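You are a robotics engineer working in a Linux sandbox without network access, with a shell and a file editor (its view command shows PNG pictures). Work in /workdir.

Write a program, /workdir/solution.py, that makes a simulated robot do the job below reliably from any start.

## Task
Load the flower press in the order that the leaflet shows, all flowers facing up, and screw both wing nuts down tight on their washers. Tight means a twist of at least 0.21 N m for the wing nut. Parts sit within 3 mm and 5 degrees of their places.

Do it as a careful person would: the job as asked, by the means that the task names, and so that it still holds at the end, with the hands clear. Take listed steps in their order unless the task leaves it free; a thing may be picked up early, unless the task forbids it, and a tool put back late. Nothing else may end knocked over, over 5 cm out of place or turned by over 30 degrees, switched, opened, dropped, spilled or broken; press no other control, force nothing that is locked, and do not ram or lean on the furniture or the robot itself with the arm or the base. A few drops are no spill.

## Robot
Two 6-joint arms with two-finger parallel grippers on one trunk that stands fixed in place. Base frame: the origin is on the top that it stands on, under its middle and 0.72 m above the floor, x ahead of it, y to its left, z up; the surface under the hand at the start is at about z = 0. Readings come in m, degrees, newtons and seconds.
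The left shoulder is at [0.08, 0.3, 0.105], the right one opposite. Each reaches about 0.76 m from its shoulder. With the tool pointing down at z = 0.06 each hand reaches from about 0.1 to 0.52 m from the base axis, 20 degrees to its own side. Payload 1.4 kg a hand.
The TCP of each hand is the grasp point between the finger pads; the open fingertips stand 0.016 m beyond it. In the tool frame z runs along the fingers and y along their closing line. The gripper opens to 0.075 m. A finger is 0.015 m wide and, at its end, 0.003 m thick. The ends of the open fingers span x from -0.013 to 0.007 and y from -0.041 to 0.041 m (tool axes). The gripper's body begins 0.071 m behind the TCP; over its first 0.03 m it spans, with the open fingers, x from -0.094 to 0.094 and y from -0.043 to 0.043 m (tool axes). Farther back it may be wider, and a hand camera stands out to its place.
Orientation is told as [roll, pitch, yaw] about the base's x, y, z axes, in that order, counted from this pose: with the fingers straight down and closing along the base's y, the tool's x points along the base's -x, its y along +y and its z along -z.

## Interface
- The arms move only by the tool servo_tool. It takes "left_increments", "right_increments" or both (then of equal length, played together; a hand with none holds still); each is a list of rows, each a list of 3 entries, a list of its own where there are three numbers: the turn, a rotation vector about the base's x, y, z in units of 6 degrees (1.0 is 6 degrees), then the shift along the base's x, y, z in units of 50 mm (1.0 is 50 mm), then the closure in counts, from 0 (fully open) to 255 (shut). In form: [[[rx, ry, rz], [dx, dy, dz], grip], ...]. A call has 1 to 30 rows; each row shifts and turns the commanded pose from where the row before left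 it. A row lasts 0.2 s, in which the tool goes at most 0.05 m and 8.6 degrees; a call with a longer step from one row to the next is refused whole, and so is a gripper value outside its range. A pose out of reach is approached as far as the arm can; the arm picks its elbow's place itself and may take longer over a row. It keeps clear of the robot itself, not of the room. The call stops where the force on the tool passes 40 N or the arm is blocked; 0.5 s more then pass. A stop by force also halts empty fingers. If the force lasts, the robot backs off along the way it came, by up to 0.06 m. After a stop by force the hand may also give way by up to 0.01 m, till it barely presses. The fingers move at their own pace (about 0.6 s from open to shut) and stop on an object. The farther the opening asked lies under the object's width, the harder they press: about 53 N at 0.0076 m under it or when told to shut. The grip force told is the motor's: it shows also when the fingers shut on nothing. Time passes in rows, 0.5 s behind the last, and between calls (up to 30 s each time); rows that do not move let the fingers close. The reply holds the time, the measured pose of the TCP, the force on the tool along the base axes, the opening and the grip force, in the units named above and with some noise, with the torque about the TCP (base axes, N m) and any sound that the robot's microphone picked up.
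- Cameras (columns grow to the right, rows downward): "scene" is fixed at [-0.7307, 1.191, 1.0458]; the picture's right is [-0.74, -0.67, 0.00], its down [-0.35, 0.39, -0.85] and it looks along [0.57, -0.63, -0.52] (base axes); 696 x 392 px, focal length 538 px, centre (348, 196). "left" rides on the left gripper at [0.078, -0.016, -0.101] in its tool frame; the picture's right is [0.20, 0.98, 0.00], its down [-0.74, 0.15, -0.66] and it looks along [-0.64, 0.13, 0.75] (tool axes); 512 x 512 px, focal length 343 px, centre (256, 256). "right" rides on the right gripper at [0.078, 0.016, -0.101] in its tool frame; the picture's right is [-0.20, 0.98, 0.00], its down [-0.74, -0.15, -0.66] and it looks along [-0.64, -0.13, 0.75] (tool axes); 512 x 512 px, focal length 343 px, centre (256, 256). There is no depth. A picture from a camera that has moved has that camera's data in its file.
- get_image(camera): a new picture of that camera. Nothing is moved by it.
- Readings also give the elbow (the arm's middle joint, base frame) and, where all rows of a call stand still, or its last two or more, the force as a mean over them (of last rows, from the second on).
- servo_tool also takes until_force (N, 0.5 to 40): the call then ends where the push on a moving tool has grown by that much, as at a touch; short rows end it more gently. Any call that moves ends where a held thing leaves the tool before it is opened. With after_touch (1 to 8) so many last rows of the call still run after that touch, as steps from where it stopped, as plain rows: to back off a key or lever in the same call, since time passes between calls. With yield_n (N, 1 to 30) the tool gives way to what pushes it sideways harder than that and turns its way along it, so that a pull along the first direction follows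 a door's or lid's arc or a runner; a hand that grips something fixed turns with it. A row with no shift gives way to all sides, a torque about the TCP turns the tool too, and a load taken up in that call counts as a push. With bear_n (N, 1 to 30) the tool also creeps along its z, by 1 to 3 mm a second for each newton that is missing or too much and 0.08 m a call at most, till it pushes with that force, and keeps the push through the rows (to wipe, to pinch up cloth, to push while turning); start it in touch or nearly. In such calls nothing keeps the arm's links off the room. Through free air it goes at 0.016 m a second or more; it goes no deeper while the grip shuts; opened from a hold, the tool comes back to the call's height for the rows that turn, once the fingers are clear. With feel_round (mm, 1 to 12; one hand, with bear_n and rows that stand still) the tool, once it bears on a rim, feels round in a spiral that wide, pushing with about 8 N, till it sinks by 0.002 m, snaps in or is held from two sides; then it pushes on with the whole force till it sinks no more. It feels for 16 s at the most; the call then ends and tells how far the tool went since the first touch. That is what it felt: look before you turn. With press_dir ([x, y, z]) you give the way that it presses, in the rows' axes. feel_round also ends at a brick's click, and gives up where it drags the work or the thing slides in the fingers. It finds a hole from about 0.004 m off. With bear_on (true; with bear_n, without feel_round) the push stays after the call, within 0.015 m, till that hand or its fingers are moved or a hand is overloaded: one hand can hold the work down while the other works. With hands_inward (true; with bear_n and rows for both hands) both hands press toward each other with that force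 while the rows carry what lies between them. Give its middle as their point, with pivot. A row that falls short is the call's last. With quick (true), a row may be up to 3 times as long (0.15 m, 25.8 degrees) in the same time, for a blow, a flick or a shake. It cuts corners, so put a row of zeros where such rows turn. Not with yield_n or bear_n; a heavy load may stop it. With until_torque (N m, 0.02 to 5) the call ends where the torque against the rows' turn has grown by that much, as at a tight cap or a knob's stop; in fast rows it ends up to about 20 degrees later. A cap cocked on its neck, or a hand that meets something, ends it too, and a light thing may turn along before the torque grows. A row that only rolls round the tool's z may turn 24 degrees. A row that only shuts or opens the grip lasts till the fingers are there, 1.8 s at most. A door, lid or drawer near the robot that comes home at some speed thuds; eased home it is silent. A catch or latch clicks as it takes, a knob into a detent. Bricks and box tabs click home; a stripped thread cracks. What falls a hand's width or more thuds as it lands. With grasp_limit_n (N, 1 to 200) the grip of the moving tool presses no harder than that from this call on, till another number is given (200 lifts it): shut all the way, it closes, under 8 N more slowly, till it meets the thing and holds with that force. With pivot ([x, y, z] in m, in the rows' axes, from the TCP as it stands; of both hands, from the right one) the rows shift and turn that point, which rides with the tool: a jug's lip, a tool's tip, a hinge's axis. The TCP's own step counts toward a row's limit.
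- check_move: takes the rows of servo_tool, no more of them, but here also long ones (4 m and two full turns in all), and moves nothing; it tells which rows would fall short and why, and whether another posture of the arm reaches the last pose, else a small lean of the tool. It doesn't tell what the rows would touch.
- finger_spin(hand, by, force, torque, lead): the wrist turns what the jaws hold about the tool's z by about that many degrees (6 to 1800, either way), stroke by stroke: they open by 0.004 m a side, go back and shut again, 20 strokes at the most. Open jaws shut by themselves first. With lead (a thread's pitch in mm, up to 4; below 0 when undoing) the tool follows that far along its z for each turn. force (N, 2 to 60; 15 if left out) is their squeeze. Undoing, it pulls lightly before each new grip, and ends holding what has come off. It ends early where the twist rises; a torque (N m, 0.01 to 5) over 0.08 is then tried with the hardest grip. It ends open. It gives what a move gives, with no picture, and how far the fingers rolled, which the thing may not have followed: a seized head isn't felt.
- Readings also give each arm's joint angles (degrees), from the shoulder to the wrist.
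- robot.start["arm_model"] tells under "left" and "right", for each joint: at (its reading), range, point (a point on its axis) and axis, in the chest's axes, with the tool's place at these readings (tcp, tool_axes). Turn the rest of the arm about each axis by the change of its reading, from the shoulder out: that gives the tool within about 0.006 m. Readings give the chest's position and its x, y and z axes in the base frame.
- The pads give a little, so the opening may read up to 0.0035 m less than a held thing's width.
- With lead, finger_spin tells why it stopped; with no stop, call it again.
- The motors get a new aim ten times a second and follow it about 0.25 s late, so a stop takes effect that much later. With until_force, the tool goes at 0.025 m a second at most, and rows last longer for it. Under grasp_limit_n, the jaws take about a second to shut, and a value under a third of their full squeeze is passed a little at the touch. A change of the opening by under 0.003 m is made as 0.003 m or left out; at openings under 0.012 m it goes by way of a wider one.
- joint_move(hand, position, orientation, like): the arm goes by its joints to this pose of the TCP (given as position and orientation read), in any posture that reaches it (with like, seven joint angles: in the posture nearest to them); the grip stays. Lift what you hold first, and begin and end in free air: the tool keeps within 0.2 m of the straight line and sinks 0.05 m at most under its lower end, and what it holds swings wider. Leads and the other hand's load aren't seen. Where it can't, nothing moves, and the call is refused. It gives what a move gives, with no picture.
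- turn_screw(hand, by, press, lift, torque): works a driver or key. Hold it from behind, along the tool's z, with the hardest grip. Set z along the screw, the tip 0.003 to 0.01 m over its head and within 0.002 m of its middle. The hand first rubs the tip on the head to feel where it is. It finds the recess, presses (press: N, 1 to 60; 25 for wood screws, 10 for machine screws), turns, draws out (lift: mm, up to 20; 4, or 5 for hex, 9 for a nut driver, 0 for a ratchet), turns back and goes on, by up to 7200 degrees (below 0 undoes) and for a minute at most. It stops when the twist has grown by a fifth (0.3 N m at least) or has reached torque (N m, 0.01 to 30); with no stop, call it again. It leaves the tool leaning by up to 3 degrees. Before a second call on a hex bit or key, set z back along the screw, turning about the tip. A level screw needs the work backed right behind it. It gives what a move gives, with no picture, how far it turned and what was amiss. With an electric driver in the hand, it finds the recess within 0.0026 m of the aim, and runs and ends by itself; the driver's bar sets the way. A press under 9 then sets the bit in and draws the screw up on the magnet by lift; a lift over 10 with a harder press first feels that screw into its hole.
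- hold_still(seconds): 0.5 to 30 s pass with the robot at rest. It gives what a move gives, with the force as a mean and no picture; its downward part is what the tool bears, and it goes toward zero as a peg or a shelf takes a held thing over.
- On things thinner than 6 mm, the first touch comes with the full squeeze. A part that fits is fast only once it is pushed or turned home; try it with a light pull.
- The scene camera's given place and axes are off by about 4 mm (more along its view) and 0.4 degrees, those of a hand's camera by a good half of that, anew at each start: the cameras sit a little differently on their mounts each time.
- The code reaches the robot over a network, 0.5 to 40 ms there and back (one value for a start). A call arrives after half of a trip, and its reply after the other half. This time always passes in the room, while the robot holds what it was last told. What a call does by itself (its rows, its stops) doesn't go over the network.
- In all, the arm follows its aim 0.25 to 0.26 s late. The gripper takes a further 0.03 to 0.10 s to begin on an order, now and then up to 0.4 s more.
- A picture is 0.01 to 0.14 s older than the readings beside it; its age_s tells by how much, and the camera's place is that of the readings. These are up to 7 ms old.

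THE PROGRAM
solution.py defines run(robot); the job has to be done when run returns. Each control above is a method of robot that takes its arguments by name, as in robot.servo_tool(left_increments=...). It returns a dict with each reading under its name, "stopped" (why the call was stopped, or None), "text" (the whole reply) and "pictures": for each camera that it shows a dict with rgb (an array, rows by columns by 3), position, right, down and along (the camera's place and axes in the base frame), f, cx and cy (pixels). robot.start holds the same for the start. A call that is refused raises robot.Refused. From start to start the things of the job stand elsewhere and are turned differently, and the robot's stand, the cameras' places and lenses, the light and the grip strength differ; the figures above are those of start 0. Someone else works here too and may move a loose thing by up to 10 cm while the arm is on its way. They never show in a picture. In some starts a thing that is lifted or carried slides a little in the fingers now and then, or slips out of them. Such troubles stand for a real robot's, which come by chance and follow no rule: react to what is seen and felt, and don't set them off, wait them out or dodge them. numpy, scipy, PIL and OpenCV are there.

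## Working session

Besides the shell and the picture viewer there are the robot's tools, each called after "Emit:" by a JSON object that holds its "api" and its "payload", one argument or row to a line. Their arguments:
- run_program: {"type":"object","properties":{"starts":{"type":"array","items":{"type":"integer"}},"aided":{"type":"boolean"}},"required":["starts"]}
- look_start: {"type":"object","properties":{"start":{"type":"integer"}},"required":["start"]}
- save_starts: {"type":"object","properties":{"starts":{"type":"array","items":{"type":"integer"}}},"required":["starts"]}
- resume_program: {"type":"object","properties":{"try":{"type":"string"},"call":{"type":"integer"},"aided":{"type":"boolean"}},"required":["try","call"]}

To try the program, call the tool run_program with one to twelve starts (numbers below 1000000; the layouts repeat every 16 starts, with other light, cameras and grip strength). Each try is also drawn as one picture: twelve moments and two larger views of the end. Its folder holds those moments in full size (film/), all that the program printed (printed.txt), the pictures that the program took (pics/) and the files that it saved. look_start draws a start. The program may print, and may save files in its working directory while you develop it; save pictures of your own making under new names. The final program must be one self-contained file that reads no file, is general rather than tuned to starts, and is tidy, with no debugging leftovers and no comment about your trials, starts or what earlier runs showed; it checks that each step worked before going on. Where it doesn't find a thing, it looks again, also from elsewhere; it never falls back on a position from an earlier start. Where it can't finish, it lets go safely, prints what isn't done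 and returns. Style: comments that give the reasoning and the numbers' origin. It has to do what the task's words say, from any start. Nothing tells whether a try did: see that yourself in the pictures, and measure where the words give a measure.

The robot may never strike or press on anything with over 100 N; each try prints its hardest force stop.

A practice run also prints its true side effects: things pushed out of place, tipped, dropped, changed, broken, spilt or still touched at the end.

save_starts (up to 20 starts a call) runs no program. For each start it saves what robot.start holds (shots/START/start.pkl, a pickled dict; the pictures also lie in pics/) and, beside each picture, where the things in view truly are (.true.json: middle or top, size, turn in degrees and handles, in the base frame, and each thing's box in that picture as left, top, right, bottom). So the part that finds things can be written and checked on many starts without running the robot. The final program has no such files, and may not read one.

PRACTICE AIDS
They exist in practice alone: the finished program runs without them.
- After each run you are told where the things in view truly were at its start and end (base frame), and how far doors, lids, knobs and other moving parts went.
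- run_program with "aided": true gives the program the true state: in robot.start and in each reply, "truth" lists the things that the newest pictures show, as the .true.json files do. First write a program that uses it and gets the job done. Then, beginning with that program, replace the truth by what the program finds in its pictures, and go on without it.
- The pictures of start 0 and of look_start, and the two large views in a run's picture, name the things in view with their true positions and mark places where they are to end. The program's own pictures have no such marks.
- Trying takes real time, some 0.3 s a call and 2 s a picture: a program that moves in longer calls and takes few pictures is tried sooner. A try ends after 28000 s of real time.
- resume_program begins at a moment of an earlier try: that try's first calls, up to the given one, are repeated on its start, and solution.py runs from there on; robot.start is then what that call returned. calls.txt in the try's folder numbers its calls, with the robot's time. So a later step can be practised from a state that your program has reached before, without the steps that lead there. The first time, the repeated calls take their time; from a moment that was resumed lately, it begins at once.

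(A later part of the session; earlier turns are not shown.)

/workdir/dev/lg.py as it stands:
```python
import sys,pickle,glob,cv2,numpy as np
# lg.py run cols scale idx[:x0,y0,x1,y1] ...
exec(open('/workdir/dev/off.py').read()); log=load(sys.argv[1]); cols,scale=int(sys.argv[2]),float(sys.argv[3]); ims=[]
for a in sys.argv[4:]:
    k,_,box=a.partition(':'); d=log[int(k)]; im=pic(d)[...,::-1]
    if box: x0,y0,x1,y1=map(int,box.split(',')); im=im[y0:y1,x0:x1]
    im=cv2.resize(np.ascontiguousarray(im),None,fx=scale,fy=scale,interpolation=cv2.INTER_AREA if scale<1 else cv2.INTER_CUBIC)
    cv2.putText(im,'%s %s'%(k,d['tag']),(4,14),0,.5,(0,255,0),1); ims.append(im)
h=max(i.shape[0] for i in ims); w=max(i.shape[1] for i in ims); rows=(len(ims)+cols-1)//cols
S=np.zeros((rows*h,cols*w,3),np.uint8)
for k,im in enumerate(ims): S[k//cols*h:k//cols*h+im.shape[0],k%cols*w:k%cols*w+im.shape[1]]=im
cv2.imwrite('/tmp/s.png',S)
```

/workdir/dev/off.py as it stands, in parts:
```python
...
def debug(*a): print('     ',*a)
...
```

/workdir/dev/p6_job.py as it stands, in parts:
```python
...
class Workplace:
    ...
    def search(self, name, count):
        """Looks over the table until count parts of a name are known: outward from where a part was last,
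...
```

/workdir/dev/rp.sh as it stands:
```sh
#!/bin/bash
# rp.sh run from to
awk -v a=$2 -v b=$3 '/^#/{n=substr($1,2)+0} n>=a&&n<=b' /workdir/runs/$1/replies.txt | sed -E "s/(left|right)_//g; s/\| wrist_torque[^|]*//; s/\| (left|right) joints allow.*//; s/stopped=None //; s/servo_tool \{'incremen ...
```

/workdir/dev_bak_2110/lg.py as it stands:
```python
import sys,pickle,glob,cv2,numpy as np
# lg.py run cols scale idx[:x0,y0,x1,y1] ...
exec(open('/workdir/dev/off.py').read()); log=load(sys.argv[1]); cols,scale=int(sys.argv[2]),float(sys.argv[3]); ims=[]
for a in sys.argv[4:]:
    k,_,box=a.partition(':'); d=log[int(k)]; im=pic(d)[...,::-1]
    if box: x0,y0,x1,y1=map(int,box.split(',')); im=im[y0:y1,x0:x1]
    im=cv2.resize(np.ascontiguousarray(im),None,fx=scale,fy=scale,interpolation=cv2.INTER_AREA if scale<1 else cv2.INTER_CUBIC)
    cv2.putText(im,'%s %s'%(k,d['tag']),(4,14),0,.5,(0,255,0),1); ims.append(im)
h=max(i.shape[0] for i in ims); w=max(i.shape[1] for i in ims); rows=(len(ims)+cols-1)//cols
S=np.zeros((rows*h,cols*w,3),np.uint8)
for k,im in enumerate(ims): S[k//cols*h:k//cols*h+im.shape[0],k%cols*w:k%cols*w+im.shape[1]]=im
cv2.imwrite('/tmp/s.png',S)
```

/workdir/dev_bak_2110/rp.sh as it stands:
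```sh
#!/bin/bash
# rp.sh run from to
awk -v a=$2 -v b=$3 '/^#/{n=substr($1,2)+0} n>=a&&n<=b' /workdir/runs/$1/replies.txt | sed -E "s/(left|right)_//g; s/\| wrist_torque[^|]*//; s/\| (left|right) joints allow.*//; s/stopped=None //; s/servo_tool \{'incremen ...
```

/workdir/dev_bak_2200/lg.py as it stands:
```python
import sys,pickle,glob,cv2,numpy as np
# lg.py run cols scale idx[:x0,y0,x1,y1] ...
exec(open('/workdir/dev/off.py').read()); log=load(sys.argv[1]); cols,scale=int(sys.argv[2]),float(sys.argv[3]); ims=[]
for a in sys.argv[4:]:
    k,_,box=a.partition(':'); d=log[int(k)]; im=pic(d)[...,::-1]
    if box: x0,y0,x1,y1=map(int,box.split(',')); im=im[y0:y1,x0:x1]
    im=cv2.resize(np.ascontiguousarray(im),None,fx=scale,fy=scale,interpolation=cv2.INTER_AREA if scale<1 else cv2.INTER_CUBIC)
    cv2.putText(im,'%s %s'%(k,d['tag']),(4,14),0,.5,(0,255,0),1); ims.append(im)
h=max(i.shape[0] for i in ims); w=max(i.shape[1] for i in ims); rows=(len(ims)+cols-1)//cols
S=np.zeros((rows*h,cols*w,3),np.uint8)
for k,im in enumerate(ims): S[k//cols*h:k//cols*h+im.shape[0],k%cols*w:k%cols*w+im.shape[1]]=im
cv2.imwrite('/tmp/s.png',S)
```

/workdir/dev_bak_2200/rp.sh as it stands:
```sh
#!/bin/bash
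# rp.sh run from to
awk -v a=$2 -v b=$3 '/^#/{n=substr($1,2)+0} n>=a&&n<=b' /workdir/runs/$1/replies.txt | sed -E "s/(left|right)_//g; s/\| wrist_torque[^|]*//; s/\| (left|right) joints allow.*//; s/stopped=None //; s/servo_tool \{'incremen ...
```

```bash
cd /workdir; cp -r dev dev_bak_2310; for s in 140 138 146 137 151 144 145 150; do echo "== $s"; grep -h "Trying\|Not fin\|Still\|loaded" runs/036_start$s/printed.txt | cut -c1-150; done; echo; awk '/checkpoint washers/{f=1} f' runs/036_start150/debug.txt | grep -v "twist\|stroke\|forked\|on bolt" | cut -c1-170 | head -70
```

```text
== 140
Trying again: the wing nut has slipped out of the left hand.
Trying again: the wing nut lies where neither hand gets at it.
Trying again: the wing nut lies where neither hand gets at it.
Trying again: the wing nut lies where neither hand gets at it.
Trying again: the wing nut lies where neither hand gets at it.
Trying again: the wing nut lies where neither hand gets at it.
Not finished: screwing a wing nut on has failed 6 times.
Still to be fitted: 2 x wing nut
== 138
Trying again: the pink has slipped out of the left hand.
Trying again: no pink is to be found.
The press is loaded as the leaflet shows, and both wing nuts are tight.
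== 146
Trying again: the wing nut lies with no room for the fingers.
Trying again: the wing nut lies with no room for the fingers.
Trying again: the wing nut does not show where it was believed to be.
Trying again: the wing nut does not show where it was believed to be.
Trying again: the left arm was stopped: stopped in row 4 (left hand): the arm was blocked; the commanded pose is now the measured one.
The press is loaded as the leaflet shows, and both wing nuts are tight.
== 137
Trying again: the wing nut does not show where it was believed to be.
Trying again: the wing nut does not show where it was believed to be.
Trying again: the wing nut does not show where it was believed to be.
Trying again: the wing nut does not show where it was believed to be.
Trying again: the wing nut does not show where it was believed to be.
The press is loaded as the leaflet shows, and both wing nuts are tight.
== 151
Trying again: the wing nut is not on its bolt.
Trying again: the wing nut is not on its bolt.
Trying again: the wing nut is not on its bolt.
Trying again: the wing nut is not on its bolt.
Trying again: the wing nut is not on its bolt.
Trying again: the wing nut is not on its bolt.
Not finished: tightening a wing nut again has failed 6 times.
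Still to be fitted: 
== 144
The press is loaded as the leaflet shows, and both wing nuts are tight.
== 145
The press is loaded as the leaflet shows, and both wing nuts are tight.
== 150
Trying again: the wing nut has slipped out of the right hand.
Trying again: the wing nut has slipped out of the right hand.
The press is loaded as the leaflet shows, and both wing nuts are tight.

[92 #372] checkpoint washers 372
[92 #372] start right 141
[95 #383] study 2 [(118, 0.48), (123, 0.48), (121, 0.48)] [-177.89  -55.55    9.54] -5
[96 #388] study 3 [(118, 0.48), (117, 0.48), (117, 0.48), (119, 0.48)] [-177.88  -55.34    9.02] -5
[96 #388] studied 118 -1 0.28667670293874675
[96 #398] grip right wing nut False -20 0 -5 [-173.73  -60.14   16.97] 34
[96 #399] move to [ 103.79  -65.76  -40.37    0.   -140.     16.31]
[97 #403] hover wing nut [ 117.99   -5.22   -3.69 -178.04  -55.49    9.3 ] 0.58 [-0.32 -0.49 -0.04 -0.16 -0.15 -0.01] [ 0.06 -0.39 -0.15  1.59  0.46  0.23] [2.8 3.5 0.1]
[98 #405] down wing nut [ 118.3    -5.91   -3.64 -178.12  -55.35    9.3 ] 0.46 [ 0.31 -0.35 -0.47 -0.07  0.14 -0.  ] [-0.11 -0.09 -0.33 -0.25 -0.55 -0.61] [ 0.3 -0.8  2. 
[98 #407] closed 0.0138 9.5 [ 2.6 -0.5  3. ]
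[98 #409] RECOVER the wing nut has slipped out of the right hand
[100 #418] note wing nut [  98.78    0.32   -8.52 -176.8   -52.23    5.76] 0.46 122 0 False
[100 #418] note wing nut [  99.29    5.01   -9.9  -177.14  -52.57    6.52] 0.47 133 1 False
[102 #426] study 2 [(119, 0.54), (119, 0.54), (118, 0.53)] [-68.99  75.19  15.1 ] 35
[102 #426] studied 119 1 0.3021318926908524
[102 #427] grip left wing nut False 0 0 -145 [-67.19  71.1   24.  ] 35
[102 #428] move to [  41.58 -134.6   -79.29  -85.   -140.     16.4 ]
[103 #431] hover wing nut [114.49  34.91  21.27 -68.8   75.54  15.38] 0.6 [-0.5   0.33 -0.75  0.19  0.36 -0.02] [ 0.17  0.37 -0.23  0.24 -0.15 -0.64] [ 1.8 -0.5  1.3]
[104 #435] down wing nut [114.27  35.17  21.5  -68.91  75.54  15.36] 0.58 [-0.12 -0.09  0.31 -0.11 -0.   -0.03] [ 0.01 -0.23 -0.6   0.88  0.36 -0.6 ] [ 1.4  1.  -3.2]
[104 #437] closed 0.0122 13.3 [-1.6  5.7  0.2]
[106 #451] study 2 [(117, 0.53), (117, 0.53), (117, 0.53)] [ -88.   -138.38   15.3 ] -157
[106 #451] studied 117 1 -0.4526684149636709
[106 #452] grip right wing nut True -30 0 -247 [ -94.3  -123.65   22.01] 15
[106 #453] upright at 25 89 [ -0.1 -37.3]
[107 #456] hover wing nut [  28.76 -141.79  -84.84  -87.79 -138.29   14.81] 0.51 [-1.17 -0.54  0.25  0.2   0.1  -0.04] [ 0.5  -0.25  0.32 -0.26  2.88  0.77] [-0.2 -4.8  1
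[108 #460] down wing nut [  29.41 -142.75  -83.84  -87.85 -138.4    14.75] 0.41 [-0.78 -0.73  0.13 -0.06 -0.12 -0.06] [-0.09  0.04 -0.21 -0.05  0.33 -0.3 ] [0.9 2.9 0.5]
[108 #462] closed 0.0314 58.3 [-1.4  1.7  2.8]
[109 #463] gripped [ 0.05  0.1  -0.06 -0.1  -0.09 -0.15] 0.4 [-71.74 -70.53  68.36   7.79   0.09  14.48]
[111 #479] study 2 [(1, 0.41)] [  0.3  -38.03  48.8 ] 179
[112 #482] study 3 [(2, 0.38)] [  0.4  -38.25  49.46] -1
[112 #482] studied 0 0 0.5381983122731346
[112 #483] grip right wing nut True 0 0 89 [  0.42 -37.35  71.  ] 15
[113 #485] hover wing nut [  0.52   0.39  -0.95   0.26 -38.79  49.98] 0.44 [ 0.53  0.39  0.45 -0.14 -0.54 -0.02] [ 0.39  0.14 -0.01 -1.64  2.12  0.67] [1.5 0.9 1.2]
[114 #488] down wing nut [ -0.27   0.68  -1.97   0.07 -38.88  49.99] 0.39 [-0.79  0.3  -1.02 -0.19 -0.09  0.01] [-0.19  0.33 -0.05 -0.7  -1.31 -1.18] [ 0.1 -0.8 -2.7]
[114 #489] closed 0.0314 57.8 [-0.8 -0.3  0.4]
[115 #490] gripped [-0.02 -0.02 -0.59 -0.38  1.23 -0.01] 0.38 [-127.8   126.35   -0.92   -1.16   -0.03   20.69]
[116 #493] track [   1.42   -0.68  -40.27   -0.36 -158.98   73.76] slip [ 1.3  -0.36 -0.73 -0.06  0.37 -0.32] 0.44 0.41
[117 #495] press [ -0.    -0.   -90.2   -1.63   0.88   0.  ] 0.22 [array([-1.85,  0.83])]
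[117 #501] on tip 0.8 [ 0.46 -1.81 56.59] [ 1.8  5.1 13.2]
[117 #502] turned [-1.41  2.35 56.49] [ 5.2 -0.1  5.8] [ 0.39 -0.24  0.09]
[129 #638] DONE screwing a wing nut on 853.4
[129 #638] checkpoint nut 638
[129 #638] start left 81
[132 #651] study 2 [(100, 0.56), (101, 0.55), (101, 0.56)] [-177.05  -53.03    6.7 ] -2
[132 #651] studied 100 -11 0.3855345639352092
[132 #668] grip right wing nut False -20 0 -2 [-172.76  -58.06   16.6 ] 32
[132 #669] move to [  84.36  -73.68  -73.99    0.   -210.     14.09]
[132 #672] look 133 r straddle [ 0.43  0.76  0.17  2.92 -1.44  1.82]
[133 #672] hover wing nut [ 100.69    6.52  -10.31 -177.27  -53.08    7.09] 0.52 [ 0.19 -0.64  0.2  -0.22 -0.05  0.  ] [ 0.38  0.08  0.27  2.04 -2.09 -0.21] [2.  2.4 1.3]
[133 #675] look 134 r straddle [ 1.04  1.59  0.68  2.88 -4.8   3.52]
[134 #675] down wing nut [ 100.81    6.49  -10.48 -177.98  -53.2     7.11] 0.42 [ 0.12  0.09 -0.13 -0.71 -0.12  0.02] [ 0.26  0.01  0.23 -1.41  0.31 -0.03] [-2.3 -3.8  0.
[134 #677] closed 0.0143 8.6 [-1.2 -0.5  4.5]
[134 #679] RECOVER the wing nut has slipped out of the right hand
[136 #689] note wing nut [ 100.61    3.16  -13.6  -177.82  -51.33    7.5 ] 0.61 185 0 False
[136 #689] note wing nut [ 100.62    3.14  -13.47 -177.78  -51.38    7.38] 0.61 185 1 False
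[138 #697] study 2 [(101, 0.56), (101, 0.55), (101, 0.55)] [-177.58  -51.42    6.71] -4
[138 #697] studied 101 -10 0.1484338315620049
[138 #707] grip left wing nut False -20 0 -4 [-173.51  -56.65   16.6 ] 29
[138 #708] move to [ 82.22 -76.74 -74.72 -85.    35.    13.86]
[139 #712] hover wing nut [ 100.48    3.31  -12.42 -177.76  -50.91    6.85] 0.54 [-0.37  0.25 -0.35 -0.19  0.5  -0.01] [-0.36 -0.4   0.32  1.85 -1.25  0.14] [ 1.  -1.6  1
[140 #714] down wing nut [ 100.29    3.45  -14.17 -177.69  -50.63    6.83] 0.57 [-0.11  1.27 -0.87  0.07  0.29 -0.02] [-0.47 -0.17 -0.22 -0.36  0.29 -0.84] [0.7 1.2 2.9]
[140 #716] closed 0.0139 12.2 [-3.9  2.5  3.6]
[142 #734] study 2 [(118, 0.59), (118, 0.59), (118, 0.59)] [-88.4   40.59  15.04] -94
[142 #734] studied 118 1 0.15427699114248933
[142 #735] grip left wing nut True -30 0 -184 [-104.26   41.61   22.01] 28
[142 #736] upright at 25 -91 [-0.15 37.4 ]
[143 #739] hover wing nut [ 86.81 -93.83 -55.18 -88.54  40.44  15.17] 0.62 [ 0.2  -0.64 -0.35 -0.15 -0.14 -0.03] [ 0.09  0.56  0.16 -0.68  0.29 -1.96] [0.6 0.  2.8]
[144 #743] down wing nut [ 86.71 -93.7  -54.93 -88.57  40.39  15.19] 0.59 [-0.22  0.07  0.15 -0.03 -0.05  0.03] [-0.19  0.24  0.26 -0.81 -0.16 -0.1 ] [ 2.   1.4 -1.5]
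[144 #745] closed 0.0314 57.9 [ 0.5 -1.3  2.4]
[145 #746] gripped [ 0.02  1.25 -0.67  1.17 -0.24 -0.43] 0.56 [-70.64 -69.15  67.25   9.62  -0.4   15.92]
```

```bash
cd /workdir/dev; sed -n 280,352p p4_arm.py
```

```text
            view.tool = view.pose @ inverse(self.camera)
        return view

    # -- motion --------------------------------------------------------------

    def row(self, before, aim):
        step = twist_between(before, aim)
        return [(np.degrees(step[:3]) / 6).tolist(), (step[3:] / 0.05).tolist(), self.grip]

    def play_rows(self, aims, **options):
        rows = [self.row(*pair) for pair in zip([self.aim] + aims, aims)]
        try:
            reply = self.take(self.robot.servo_tool(**{self.hand + "_increments": rows}, **options))
        except self.robot.Refused as refusal:
            raise Trouble(f"a move of the {self.hand} arm was refused: {refusal}") from refusal
        short = "out of reach" in reply["text"]
        self.aim = self.told if reply["stopped"] or short else aims[-1]
        if short and apart(self.told, aims[-1]) > 0.02:
            raise OutOfReach(f"the {self.hand} arm cannot follow its path")
        return reply["stopped"]

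    @property
    def holds(self):
        return self.squeeze > 1.0 and self.opening > 3 * MM

    def send(self, aims, **options):
        """Plays a list of aims (told poses) as rows. Returns why it stopped early, or None."""
        steps = [(before, aim, twist_between(before, aim)) for before, aim in zip([self.aim] + aims, aims)]
        aims = [between(before, aim, share) for before, aim, step in steps for share in np.linspace(0, 1, 2 + int(
            max(np.linalg.norm(step[:3]) / np.radians(8.5), np.linalg.norm(step[3:]) / 0.049)))[1:]]
        for first in range(0, len(aims), 30):
            stopped = self.play_rows(aims[first:first + 30], **options)
            if self.load and (stopped or not self.holds):
                self.play_rows([self.aim] * 4)   # empty fingers go on closing
                if not self.holds:
                    part, self.load = self.load, None
                    part.pose = self.pose @ part.in_hand
                    raise Lost(part, f"has slipped out of the {self.hand} hand")
            if stopped:
                return stopped
        return None

    def line_to(self, aim, joints, pace):
        """Aims along a straight line, easing in and out, with the wrist turning the way its range allows."""
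        start, by_joints = self.aim, np.degrees((joints - self.joints)[[0, 5]] @ self.kin.axes[[0, 5], 2])
        yaw = by_joints + wrap(tool_yaw(aim) - tool_yaw(start) - by_joints)
        lean = rotation_vector((turn(EZ, yaw) @ start)[:3, :3].T @ aim[:3, :3])
        way = aim[:3, 3] - start[:3, 3]
        span = max(np.linalg.norm(way) / min(pace * 0.2, 0.045), (abs(yaw) + np.degrees(np.linalg.norm(lean))) / 8)
        count = int(np.ceil(span - 1e-6))
        shares = np.r_[0.5, np.ones(count - 1), 0.5] if count > 1 else np.ones(1)
        return [shift(way * share) @ turn(EZ, yaw * share, start[:3, 3]) @ start @ frame(rotation(lean * share))
                for share in np.cumsum(shares) / shares.sum()]

    def move(self, goal, pace=0.2, rest=1, **options):
        """Straight to a true pose at pace m/s."""
        told, joints, reached = self.told_for(goal)
        if not reached or self.kin.slack(joints) < 0:
            raise OutOfReach(f"the {self.hand} hand does not reach {np.round(goal[:3, 3], 3)}")
        return self.steer(told, joints, pace, rest, **options)

    def steer(self, told, joints, pace, rest, **options):
        """Straight to a told pose. Each joint is aimed past its goal by what friction will keep it
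        behind, which brings the hand within a millimetre or two."""
        jac = self.kin.jacobian(*self.kin.forward(joints)[1:], told[:3, 3])
        wanted = joints - self.joints
        if np.abs(wanted).max() < np.radians(3):
            wanted = np.linalg.solve(jac, twist_between(self.told, told))
        # A wrist joint that sticks can't make a very small step: the first three joints make up for it.
        idle = WRIST & (np.abs(wanted) < STICTION / 2)
        change = np.where(idle, -wanted, 0)
        change[:3] = -np.linalg.solve(jac[3:, :3], jac[3:] @ change)
        behind = np.clip(np.linalg.solve(self.jacobian(), twist_between(self.told, self.aim)), -0.01, 0.01)
```

```bash
cd /workdir/dev; ./rp.sh 036_start150 404 411 260; echo; ./rp.sh 036_start150 675 680 260; echo; ./rp.sh 036_start150 714 719 260; python3 lg.py 036_start150 3 2 98:156,200,356,385 134:156,200,356,385 140:156,200,356,385
```

```text
#404 ([-0.45, 0.35, 0.43, -2.01, -1.11, -20.05], 5, 172)} t: 453.3 | p: [0.096, -0.006, 0.0236] | o: [1.6, 21.2, -4.0] | force: [0.3, -0.8, 2.0] | w: 0.0242 | ff: 0.0 | j: [64.2, 17.8, 0.0, 114.5, 54.5, 69.7, 67.2] 
#405 get_image {'camera': 'right'} 
#406 ([0.41, -0.32, 1.15, 1.16, 0.11, -1.86], 2, 172)} t: 454.3 | p: [0.0962, -0.0062, 0.0229] | o: [1.7, 21.3, -3.3] | force: [-2.2, -5.0, 3.7] | w: 0.0241 | ff: 0.0 | j: [64.2, 18.1, 0.0, 114.2, 54.5, 69.7, 66.6] 
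#407 ([0.0, 0.0, 0.0, 0.0, 0.0, 0.0], 1, 255), 'grasp_limit_n': 12} t: 455.8 | p: [0.0958, -0.0049, 0.0234] | o: [1.9, 21.7, -3.0] | force: [2.6, -0.5, 3.0] | mean force: [-0.96, -3.01, 2.88] | w: 0.0138 | ff: 9.5 | j: [64.1, 18.4, 0.0, 113.9, 54.6, 69.3, 66.2
#408 ([-0.41, 0.32, -0.26, 0.3, -1.47, 23.87], 3, 255)} stopped='stopped in row 3 (right hand): the held thing left the tool; the commanded pose is now the measured one' t: 457.1 | p: [0.0969, -0.0047, 0.0439] | o: [2.0, 21.7, -3.1] | force: [-0.5, -0.6, -2.8]
#409 ([0.0, 0.0, 0.0, 0.0, 0.0, 0.0], 4, 255)} t: 458.4 | p: [0.0967, -0.0049, 0.0438] | o: [1.9, 21.8, -3.1] | force: [-0.1, -0.3, -0.9] | mean force: [0.15, -0.01, -1.24] | w: 0.0 | ff: 22.7 | j: [63.9, 16.5, 0.0, 111.4, 59.1, 69.2, 66.2] 
#410 ([0.0, 0.0, 0.0, 0.0, 0.0, 0.0], 1, 214)} t: 459.3 | p: [0.0967, -0.0049, 0.0437] | o: [1.9, 21.8, -3.1] | force: [-1.2, -1.0, -0.5] | mean force: [0.12, 0.33, -0.52] | w: 0.012 | ff: 0.1 | j: [63.9, 16.5, 0.0, 111.4, 59.1, 69.2, 66.2] 
#411 ([-0.18, 0.12, -0.26, 0.5, -1.18, 21.69], 3, 214)} t: 460.6 | p: [0.0981, -0.0056, 0.0631] | o: [2.0, 21.7, -3.3] | force: [0.3, 0.6, -3.2] | w: 0.012 | ff: 0.2 | j: [63.7, 14.7, 0.0, 108.8, 63.4, 69.3, 66.1] 

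#675 get_image {'camera': 'right'} 
#676 ([-0.15, 0.41, -0.61, 2.91, -0.42, -3.26], 2, 172)} t: 895.3 | p: [0.0982, -0.0035, 0.0228] | o: [1.8, 21.4, 0.0] | force: [-1.5, 0.4, 4.3] | w: 0.0243 | ff: 0.3 | j: [64.4, 20.1, 0.0, 111.7, 56.2, 70.0, 63.3] 
#677 ([0.0, 0.0, 0.0, 0.0, 0.0, 0.0], 1, 255), 'grasp_limit_n': 12} t: 900.8 | p: [0.098, -0.0032, 0.0228] | o: [1.8, 22.1, -0.4] | force: [-1.2, -0.5, 4.5] | mean force: [-0.82, -0.81, 4.71] | w: 0.0143 | ff: 8.6 | j: [64.1, 20.3, 0.0, 111.6, 56.3, 69.4, 63.3
#678 ([-0.17, 0.86, -0.19, -1.85, -1.94, 24.6], 3, 255)} t: 902.5 | p: [0.0983, -0.0041, 0.0433] | o: [1.6, 22.0, -0.3] | force: [1.2, 2.6, -2.0] | w: 0.0 | ff: 41.1 | j: [64.1, 18.4, 0.0, 109.1, 60.9, 69.6, 63.2] 
#679 ([0.0, 0.0, 0.0, 0.0, 0.0, 0.0], 4, 255)} t: 903.8 | p: [0.0983, -0.004, 0.0434] | o: [1.6, 22.0, -0.3] | force: [0.8, 3.9, -3.1] | mean force: [1.32, 2.36, -2.72] | w: 0.0 | ff: 41.3 | j: [64.1, 18.3, 0.0, 109.1, 60.9, 69.6, 63.2] 
#680 ([0.0, 0.0, 0.0, 0.0, 0.0, 0.0], 1, 214)} t: 904.5 | p: [0.0987, -0.0043, 0.0436] | o: [1.6, 22.0, -0.4] | force: [3.5, 6.1, -1.9] | mean force: [2.38, 4.32, -1.52] | w: 0.012 | ff: 0.1 | j: [64.0, 18.3, 0.0, 109.2, 60.9, 69.5, 63.2] 

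#714 get_image {'camera': 'left'} 
#715 ([0.96, 0.31, 0.63, 1.99, 1.18, -1.2], 2, 172)} t: 939.3 | p: [0.0975, -0.008, 0.0222] | o: [-0.5, 22.8, -3.6] | force: [-1.8, 4.0, 2.2] | w: 0.0257 | ff: 0.0 | j: [65.6, 25.1, 0.0, 105.2, 60.4, 69.7, 60.2] 
#716 ([0.0, 0.0, 0.0, 0.0, 0.0, 0.0], 1, 255), 'grasp_limit_n': 12} t: 944.9 | p: [0.0971, -0.0083, 0.0227] | o: [-0.5, 23.0, -3.7] | force: [-3.9, 2.5, 3.6] | mean force: [-2.13, 3.96, 2.9] | w: 0.0139 | ff: 12.2 | j: [65.6, 25.2, 0.0, 105.1, 60.5, 69.6, 60.1
#717 ([-0.07, 0.41, 0.35, 0.36, -0.03, 23.31], 3, 255)} t: 946.5 | p: [0.0982, -0.0084, 0.0422] | o: [-0.4, 22.8, -3.6] | force: [0.2, -0.2, -4.3] | w: 0.011 | ff: 14.8 | j: [65.5, 23.6, 0.0, 102.6, 64.7, 69.8, 60.0] 
#718 ([-1.17, -11.5, -0.8, 86.73, 2.61, 55.21], 7, 255)} t: 948.5 | p: [0.1836, -0.0081, 0.0998] | o: [-1.3, 11.1, -3.7] | force: [-5.4, 5.1, -2.0] | w: 0.011 | ff: 15.2 | j: [57.2, 23.0, 0.0, 85.3, 77.3, 80.3, 53.2] 
#719 ([-1.38, -1.14, -90.12, -0.76, 87.14, -3.69], 13, 255)} t: 951.6 | p: [0.1817, 0.0826, 0.0949] | o: [-1.3, 9.5, -93.3] | force: [3.3, -5.3, 0.9] | w: 0.0109 | ff: 14.8 | j: [67.2, 12.2, 0.0, 100.4, 76.6, 93.0, -25.8] 
```

View /tmp/s.png

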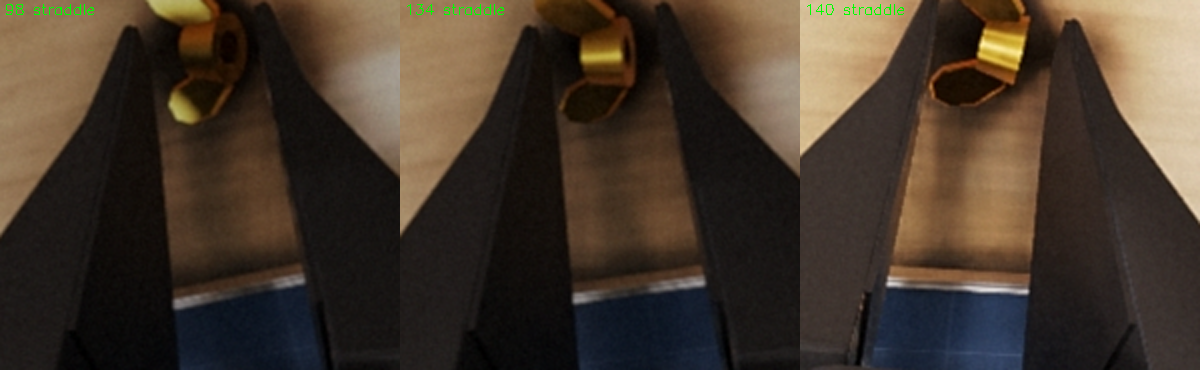

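```bash
cd /workdir/runs; python3 - <<'E'
import glob,re
for d in sorted(glob.glob('0[23]*')):
    try: L=open(d+'/debug.txt').read().split('\n')
    except: continue
    R=open(d+'/replies.txt').read()
    for i,l in enumerate(L):
        if re.search(r'grip \w+ wing nut False',l):
            for j in range(i+1,min(i+14,len(L))):
                if ' grip ' in L[j]: break
                if ' closed ' in L[j]:
                    n=int(re.search(r'#(\d+)',L[j]).group(1))
                    ws=[]
                    for k in range(n,n+5):
                        m=re.search(r'#%d servo_tool[^\n]*\n([^\n]*)'%k,R)
                        if m:
                            w=re.search(r'gripper_width: ([\d.]+)',m.group(1)); ws.append(round(float(w.group(1))*1e3,1)); 
                            if 'stopped=None' not in m.group(1): ws.append('S')
                    st=[x for x in L[max(i-4,0):i] if 'studied' in x]
                    print(d[:12],l.split('False')[1][:22],'|',st[-1].split('studied')[1][:8] if st else '',L[j].split('closed')[1][:34],ws,'SLIP' if 'slipped' in L[j+1] else '')
                    break
E
```

```text
030_start110  0 32 [-133.03   42.72 |  96 8 -0  0.0075 54.0 [ 1.9 -3.8  2.8] [7.5, 7.5, 7.5, 7.5, 7.5] 
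030_start110  0 -31 [-84.99  94.05  |  119 -1   0.0105 54.1 [-1.3  1.1  2.6] [10.5, 10.5, 10.5, 10.5, 10.5] 
031_start116  0 78 [-124.38    8.   |  147 0 0  0.0137 51.1 [-2.1 -5.   2.2] [13.7, 13.7, 13.7, 13.7, 13.7] 
031_start116  0 -10 [-84.9   36.98  |  99 -11   0.0115 51.2 [ 1.4 -1.   2.8] [11.5, 11.1, 11.1, 11.1, 11.1] 
031_start116  0 -67 [-131.8    94.4 |  118 -1   0.0074 50.8 [ 1.7 -1.6  6.7] [7.4, 7.4, 7.4, 7.4, 7.4] 
032_start112  0 -18 [-208.44   69.9 |  118 1 -  0.012 52.8 [ 1.6 -3.2  0.1] [12.0, 11.8, 11.8, 11.8, 11.6] 
032_start112  0 8 [-90.08  31.71  2 |  100 11   0.0108 53.3 [-3.3  3.   2.8] [10.8, 10.6, 10.6, 10.6, 10.6] 
032_start113  0 -10 [-177.79  106.3 |  118 -1   0.0075 50.9 [ 1.  -2.3 11.2] [7.5, 7.5, 7.5, 7.5, 7.5] 
032_start115  0 -27 [-117.76   79.8 |  137 13   0.0132 60.5 [-3.8  3.9  0.1] [13.2, 13.2, 13.2, 13.2, 13.2] 
032_start115  0 -28 [-81.49  32.21  |  100 -11  0.0073 59.9 [-2.   3.   2.2] [7.3, 7.3, 7.3, 7.3, 7.3] 
032_start118  0 -145 [-66.5   71.58 |  117 0 0  0.0118 57.7 [-2.3  3.   2.5] [11.8, 11.8, 11.8, 11.5, 11.5] 
032_start118  0 -216 [-102.8  -144. |  100 -10  0.0118 58.1 [0.1 0.9 5.6] [11.8, 11.5, 11.5, 11.5, 11.5] 
032_start118  30 -210 [-173.58  -62 |  123 -1   0.007 58.0 [ 0.  -0.6  4.7] [7.0, 7.0, 7.0, 7.0, 7.0] 
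033_start122  0 -48 [-129.46  -61.6 |  100 13   0.0075 56.7 [1.6 2.2 3.6] [7.5, 7.5, 7.5, 7.5, 7.5] 
033_start122  -25 -48 [-204.46 -103 |  117 1 0  0.0075 56.5 [-1. -1.  3.] [7.5, 'S', 7.5, 7.5, 7.5, 7.5] 
033_start122  0 -258 [ -95.71 -144. |  99 -11   0.0108 56.7 [-0.4  2.2  7.4] [10.8, 10.5, 10.5, 10.5, 10.5] 
033_start122  0 -106 [-97.29  40.92 |  99 10 -  0.0135 56.9 [0.1 0.2 1.6] [13.5, 13.5, 13.5, 13.5, 13.5] 
033_start122  0 -67 [-88.67 103.14  |  100 11   0.0111 57.3 [-1.4  1.2  5.4] [11.1, 11.1, 10.8, 10.8, 10.8] 
033_start125  -5 87 [-209.45   -3.0 |  117 0 0  0.0073 51.6 [ 0.39 -6.41  3.8 ] [7.3, 7.3, 7.1, 7.1, 7.1] 
033_start125  0 -60 [-128.03  -90.1 |  99 -11   0.0073 52.1 [-2.37  7.44  2.3 ] [7.3, 7.3, 7.3, 7.3, 7.3] 
033_start126  0 32 [-132.19   43.25 |  97 13 0  0.0073 54.3 [ 1.8 -3.6  3.3] [7.3, 7.3, 7.3, 7.3, 7.3] 
033_start127  -20 -7 [-181.73  -59. |  118 2 0  0.0073 59.6 [3.3 0.2 8.9] [7.3, 7.3, 7.3, 7.3, 7.3] 
033_start127  0 -68 [ -90.24 -141.8 |  102 -10  0.0112 59.2 [-0.5 -1.5  7.5] [11.2, 10.9, 10.9, 10.9, 10.9] 
033_start127  0 -133 [-68.13  45.85 |  119 0 0  0.0119 58.9 [-2.   3.7  2.9] [11.9, 11.9, 11.9, 11.9, 11.9] 
033_start127  0 -75 [-87.8  104.45  |  100 10   0.0112 58.7 [-2.4  1.5  4.6] [11.2, 10.9, 10.9, 10.9, 10.9] 
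033_start128  0 -17 [-207.27   69.5 |  118 1 0  0.0122 53.0 [-0.1 -0.9  0.3] [12.2, 'S', 11.9, 11.9, 11.9, 11.9] 
036_start137  0 0 -118 [-150.09  11 |  119 -1   0.013 13.1 [0.9 1.4 2.9] [13.0, 13.0, 13.0, 13.0, 13.0] 
036_start138  0 0 -47 [-129.61  -61 |  101 13   0.0076 38.9 [2.07 3.86 4.8 ] [7.6, 7.6, 7.6, 7.6, 7.6] 
036_start138  -25 0 -48 [-204.23 -1 |  119 0 0  0.0077 22.3 [ 5.19 -0.39  4.9 ] [7.7, 7.7, 7.7, 7.7, 7.7] 
036_start140  -24 -12 -12 [-152.9   |  117 0 0  0.0138 11.1 [ 0.   1.6 -0.2] [13.8, 13.8, 13.8, 0.0, 'S', 0.0] SLIP
036_start144  0 -12 63 [-187.3   -2 |  119 1 0  0.0114 12.2 [ 0.2 -0.3  0.1] [11.4, 11.4, 11.4, 11.4, 11.4] 
036_start144  0 0 -19 [-207.28   69 |  117 -1   0.0126 12.3 [-1.4  3.3  0.4] [12.6, 12.6, 12.6, 12.6, 12.6] 
036_start145  0 0 -34 [-177.21  105 |  119 1 0  0.013 12.3 [ 1.48 -1.03 -0.1 ] [13.0, 13.0, 13.0, 13.0, 13.0] 
036_start146  35 0 -185 [-188.36  - |  118 -1   0.0076 56.8 [2.5 3.2 9.6] [7.6, 7.9, 7.9, 7.9, 7.9] 
036_start150  -20 0 -5 [-173.73  -6 |  118 -1   0.0138 9.5 [ 2.6 -0.5  3. ] [13.8, 0.0, 'S', 0.0, 12.0, 12.0] SLIP
036_start150  0 0 -145 [-67.19  71. |  119 1 0  0.0122 13.3 [-1.6  5.7  0.2] [12.2, 12.2, 12.2, 12.1, 12.1] 
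036_start150  -20 0 -2 [-172.76  -5 |  100 -11  0.0143 8.6 [-1.2 -0.5  4.5] [14.3, 0.0, 0.0, 12.0, 12.0] SLIP
036_start150  -20 0 -4 [-173.51  -5 |  101 -10  0.0139 12.2 [-3.9  2.5  3.6] [13.9, 11.0, 11.0, 10.9, 10.9] 
036_start151  -15 0 -103 [-57.18  8 |  123 1 -  0.0076 30.3 [ 1.1 -6.2  5. ] [7.6, 7.6, 7.6, 7.6, 7.6] 
```

```bash
cd /workdir/runs; for r in 033_start122 033_start128; do n=$(grep -B1 "stopped='stopped" $r/replies.txt | grep -B1 -i "force on\|passed\|N" | grep "255" | head -3 | cut -c1-160); echo "$n"; grep -n "hardest\|force stop" -i $r/printed.txt | head -3; done; grep -h -A1 "grasp_limit_n': 200" 033_start122/replies.txt 033_start128/replies.txt | grep -B1 "stopped='" | cut -c1-330
```

```text
#632 servo_tool {'right_increments': ([0.0, 0.0, 0.0, 0.0, 0.0, 0.0], 1, 255), 'grasp_limit_n': 200}
#619 servo_tool {'left_increments': ([0.0, 0.0, 0.0, 0.0, 0.0, 0.0], 1, 255), 'grasp_limit_n': 200}
#632 servo_tool {'right_increments': ([0.0, 0.0, 0.0, 0.0, 0.0, 0.0], 1, 255), 'grasp_limit_n': 200}
   stopped='stopped in row 1 (right hand): the force on the tool passed its limit at 62 N (the readings are from after the stop); the commanded pose is now the measured one' time_s: 834.9 | right_position: [0.0689, -0.0437, 0.0261] | right_orientation: [0.6, 27.4, -47.5] | right_force: [-1.0, -1.0, 3.0] | right_mean force: [0.71
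--
#619 servo_tool {'left_increments': ([0.0, 0.0, 0.0, 0.0, 0.0, 0.0], 1, 255), 'grasp_limit_n': 200}
   stopped='stopped in row 1 (left hand): the force on the tool passed its limit at 40 N (the readings are from after the stop); the commanded pose is now the measured one' time_s: 825.6 | left_position: [0.0664, 0.1177, 0.0197] | left_orientation: [0.1, 0.0, -15.1] | left_force: [-0.1, -0.9, 0.3] | left_mean force: [-0.02, -0.2
```

```bash
cd /workdir; cat > solution.py <<'E'
def run(robot):
    s=robot.start
    hand=min(('left','right'),key=lambda h:s[h+'_position'][2])
    def go(dz,n=1,**o):
        r=robot.servo_tool(**{hand+'_increments':[[[0,0,0],[0,0,dz/50/n],255]]*n},**o)
        print(dz,o,r[hand+'_position'],r[hand+'_gripper_width'],r[hand+'_finger_force'],r[hand+'_force'],(r['stopped'] or '')[:90])
    go(0,grasp_limit_n=12)
    go(0,2,grasp_limit_n=200)
    go(24,3)
    go(50,3)
E
grep -n "closed" runs/036_start140/debug.txt | tail -1 | cut -c1-80
```

```text
183:[86 #339] closed 0.0138 11.1 [ 0.   1.6 -0.2]
```

Emit:
{"api": "resume_program", "payload": {
  "try": "033_start122",
  "call": 631
}}

```text
start 122: the program ran to its end; ended at 839 s after 4 calls; force stops 0; side effects: fp nut0 is still touched; picture: runs/037_start122/film.png
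truly, at the start (base frame, m): corrugated card pad middle [0.275, 0.195, 0.017], turned 0.0 degrees; flower blotter middle [0.275, -0.177, 0.016], turned 0.0 degrees; corrugated card pad middle [0.275, 0.277, 0.017], turned 0.0 degrees; flower blotter middle [0.275, -0.259, 0.016], turned 0.0 degrees; corrugated card pad middle [0.275, 0.359, 0.017], turned 0.0 degrees; flower blotter middle [0.275, -0.095, 0.016], turned 0.0 degrees; corrugated card pad middle [0.275, 0.441, 0.017], turned 0.0 degrees; flower press lid middle [0.275, -0.34, 0.02], turned 0.0 degrees; wing nut middle [0.07, -0.048, 0.005], turned 121.0 degrees; wing nut middle [0.143, -0.013, 0.006], turned -48.0 degrees; flower press base middle [0.275, 0.05, 0.033], turned -90.0 degrees; project board middle [0.275, 0.05, 0.008], turned -90.0 degrees; leaflet middle [0.534, -0.014, 0.273], turned -94.0 degrees; filled resin mould middle [0.7, 0.33, 0.146], turned 90.0 degrees; yellow t-shirt middle [0.14, 0.64, 0.032], its own corners (two of the hem, then the upper outer ends) [[0.144, 0.561, 0.001], [0.141, 0.633, 0.001], [0.244, 0.679, 0.001], [0.065, 0.579, 0.001]], the middle of its top edge [0.165, 0.734, 0.002], 21% lying open; dish of teal paint middle [0.71, 0.44, 0.148], turned 90.0 degrees
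truly, at the end (base frame, m): corrugated card pad middle [0.275, 0.05, 0.02], turned -91.0 degrees; flower blotter middle [0.275, 0.05, 0.023], turned -91.0 degrees; corrugated card pad middle [0.275, 0.05, 0.026], turned -91.0 degrees; corrugated card pad middle [0.275, 0.051, 0.032], turned -91.0 degrees; corrugated card pad middle [0.276, 0.051, 0.038], turned -90.0 degrees; flower press lid middle [0.275, 0.051, 0.045], turned -90.0 degrees; wing nut middle [0.071, -0.039, 0.078], turned 105.0 degrees; wing nut middle [0.275, -0.033, 0.06], turned -160.0 degrees; yellow t-shirt middle [0.14, 0.64, 0.032], its own corners (two of the hem, then the upper outer ends) [[0.144, 0.561, 0.001], [0.141, 0.633, 0.001], [0.244, 0.679, 0.001], [0.065, 0.579, 0.001]], the middle of its top edge [0.165, 0.734, 0.002], 21% lying open; flower press base middle [0.275, 0.05, 0.033], turned -90.0 degrees; project board middle [0.275, 0.05, 0.008], turned -90.0 degrees
0 {'grasp_limit_n': 12} [0.0664, -0.0475, 0.024] 0.0123 7.3 [1.7, -2.5, 7.2] 
0 {'grasp_limit_n': 200} [0.0663, -0.0474, 0.0241] 0.0117 57.2 [2.7, 1.6, 4.6] 
24 {} [0.0687, -0.0459, 0.0464] 0.0117 57.2 [-0.7, -0.6, -3.3] 
50 {} [0.0699, -0.0429, 0.0968] 0.0114 57.1 [2.4, -0.9, -2.5]
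```

Emit:
{"api": "resume_program", "payload": {
  "try": "036_start150",
  "call": 406
}}

```text
start 150: the program ran to its end; ended at 459 s after 4 calls; force stops 0; side effects: fp nut1 is still touched; picture: runs/038_start150/film.png
truly, at the start (base frame, m): corrugated card pad middle [0.275, 0.195, 0.017], turned 0.0 degrees; flower blotter middle [0.275, -0.177, 0.016], turned 0.0 degrees; corrugated card pad middle [0.275, 0.277, 0.017], turned 0.0 degrees; flower blotter middle [0.275, -0.259, 0.016], turned 0.0 degrees; corrugated card pad middle [0.275, 0.359, 0.017], turned 0.0 degrees; flower blotter middle [0.275, -0.095, 0.016], turned 0.0 degrees; corrugated card pad middle [0.275, 0.441, 0.017], turned 0.0 degrees; flower press lid middle [0.275, -0.34, 0.02], turned 0.0 degrees; wing nut middle [0.097, -0.013, 0.005], turned -6.0 degrees; flower press base middle [0.275, 0.05, 0.033], turned -90.0 degrees; project board middle [0.275, 0.05, 0.008], turned -90.0 degrees; leaflet middle [0.516, 0.024, 0.273], turned -94.0 degrees; yellow t-shirt middle [0.14, 0.64, 0.032], its own corners (two of the hem, then the upper outer ends) [[0.144, 0.561, 0.001], [0.141, 0.633, 0.001], [0.244, 0.679, 0.001], [0.065, 0.579, 0.001]], the middle of its top edge [0.165, 0.734, 0.002], 21% lying open; gift tag rack middle [0.715, -0.26, 0.147], turned 90.0 degrees; round gift tag middle [0.715, -0.332, 0.154], turned 90.0 degrees; round gift tag middle [0.715, -0.26, 0.154], turned 90.0 degrees
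truly, at the end (base frame, m): corrugated card pad middle [0.276, 0.049, 0.02], turned -90.0 degrees; flower blotter middle [0.276, 0.049, 0.023], turned -90.0 degrees; corrugated card pad middle [0.276, 0.049, 0.026], turned -90.0 degrees; corrugated card pad middle [0.274, 0.051, 0.032], turned -90.0 degrees; flower blotter middle [0.274, 0.05, 0.034], turned -90.0 degrees; corrugated card pad middle [0.275, 0.049, 0.037], turned -90.0 degrees; flower press lid middle [0.274, 0.049, 0.044], turned -90.0 degrees; wing nut middle [0.21, 0.119, 0.011], turned 34.0 degrees; wing nut middle [0.098, -0.009, 0.071], turned -4.0 degrees; flower press base middle [0.275, 0.05, 0.033], turned -90.0 degrees; project board middle [0.275, 0.05, 0.008], turned -90.0 degrees; yellow t-shirt middle [0.14, 0.64, 0.032], its own corners (two of the hem, then the upper outer ends) [[0.144, 0.561, 0.001], [0.141, 0.633, 0.001], [0.244, 0.679, 0.001], [0.065, 0.579, 0.001]], the middle of its top edge [0.165, 0.734, 0.002], 21% lying open; leaflet middle [0.516, 0.024, 0.273], turned -94.0 degrees; low cross board middle [-0.02, 0.063, -0.333], turned -90.0 degrees
0 {'grasp_limit_n': 12} [0.0957, -0.0047, 0.0234] 0.0138 9.3 [2.0, 1.3, 3.3] 
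0 {'grasp_limit_n': 200} [0.0933, -0.0047, 0.0273] 0.0076 27.4 [4.6, 1.2, 9.5] 
24 {} [0.0959, -0.0032, 0.044] 0.0076 28.1 [0.9, 0.2, -3.9] 
50 {} [0.0968, -0.0016, 0.0934] 0.0076 27.4 [1.1, 0.2, -3.5]
```

Emit:
{"api": "resume_program", "payload": {
  "try": "036_start150",
  "call": 676
}}

```text
start 150: the program ran to its end; ended at 904 s after 4 calls; force stops 0; side effects: fp nut1 is still touched; picture: runs/039_start150/film.png
truly, at the start (base frame, m): corrugated card pad middle [0.275, 0.195, 0.017], turned 0.0 degrees; flower blotter middle [0.275, -0.177, 0.016], turned 0.0 degrees; corrugated card pad middle [0.275, 0.277, 0.017], turned 0.0 degrees; flower blotter middle [0.275, -0.259, 0.016], turned 0.0 degrees; corrugated card pad middle [0.275, 0.359, 0.017], turned 0.0 degrees; flower blotter middle [0.275, -0.095, 0.016], turned 0.0 degrees; corrugated card pad middle [0.275, 0.441, 0.017], turned 0.0 degrees; flower press lid middle [0.275, -0.34, 0.02], turned 0.0 degrees; wing nut middle [0.097, -0.013, 0.005], turned -6.0 degrees; flower press base middle [0.275, 0.05, 0.033], turned -90.0 degrees; project board middle [0.275, 0.05, 0.008], turned -90.0 degrees; leaflet middle [0.516, 0.024, 0.273], turned -94.0 degrees; yellow t-shirt middle [0.14, 0.64, 0.032], its own corners (two of the hem, then the upper outer ends) [[0.144, 0.561, 0.001], [0.141, 0.633, 0.001], [0.244, 0.679, 0.001], [0.065, 0.579, 0.001]], the middle of its top edge [0.165, 0.734, 0.002], 21% lying open; gift tag rack middle [0.715, -0.26, 0.147], turned 90.0 degrees; round gift tag middle [0.715, -0.332, 0.154], turned 90.0 degrees; round gift tag middle [0.715, -0.26, 0.154], turned 90.0 degrees
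truly, at the end (base frame, m): corrugated card pad middle [0.275, 0.049, 0.02], turned -90.0 degrees; flower blotter middle [0.275, 0.049, 0.023], turned -90.0 degrees; corrugated card pad middle [0.275, 0.049, 0.026], turned -90.0 degrees; flower blotter middle [0.276, 0.049, 0.029], turned -90.0 degrees; corrugated card pad middle [0.274, 0.05, 0.032], turned -90.0 degrees; flower blotter middle [0.274, 0.049, 0.035], turned -90.0 degrees; corrugated card pad middle [0.275, 0.049, 0.038], turned -90.0 degrees; flower press lid middle [0.275, 0.049, 0.045], turned -90.0 degrees; wing nut middle [0.1, -0.007, 0.072], turned -6.0 degrees; flower press base middle [0.275, 0.05, 0.033], turned -90.0 degrees; project board middle [0.275, 0.05, 0.008], turned -90.0 degrees; yellow t-shirt middle [0.14, 0.64, 0.032], its own corners (two of the hem, then the upper outer ends) [[0.144, 0.561, 0.001], [0.141, 0.633, 0.001], [0.244, 0.679, 0.001], [0.065, 0.579, 0.001]], the middle of its top edge [0.165, 0.734, 0.002], 21% lying open; leaflet middle [0.516, 0.024, 0.273], turned -94.0 degrees; low cross board middle [-0.02, 0.063, -0.333], turned -90.0 degrees
0 {'grasp_limit_n': 12} [0.0981, -0.0033, 0.0227] 0.0143 8.4 [-0.1, -1.1, 4.5] 
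0 {'grasp_limit_n': 200} [0.0983, -0.0016, 0.0249] 0.0109 58.4 [6.2, 2.5, 10.5] 
24 {} [0.1001, -0.0003, 0.0417] 0.0102 58.1 [2.5, -0.2, -4.1] 
50 {} [0.1026, -0.0003, 0.0913] 0.0102 57.6 [0.1, 1.5, -3.1]
```

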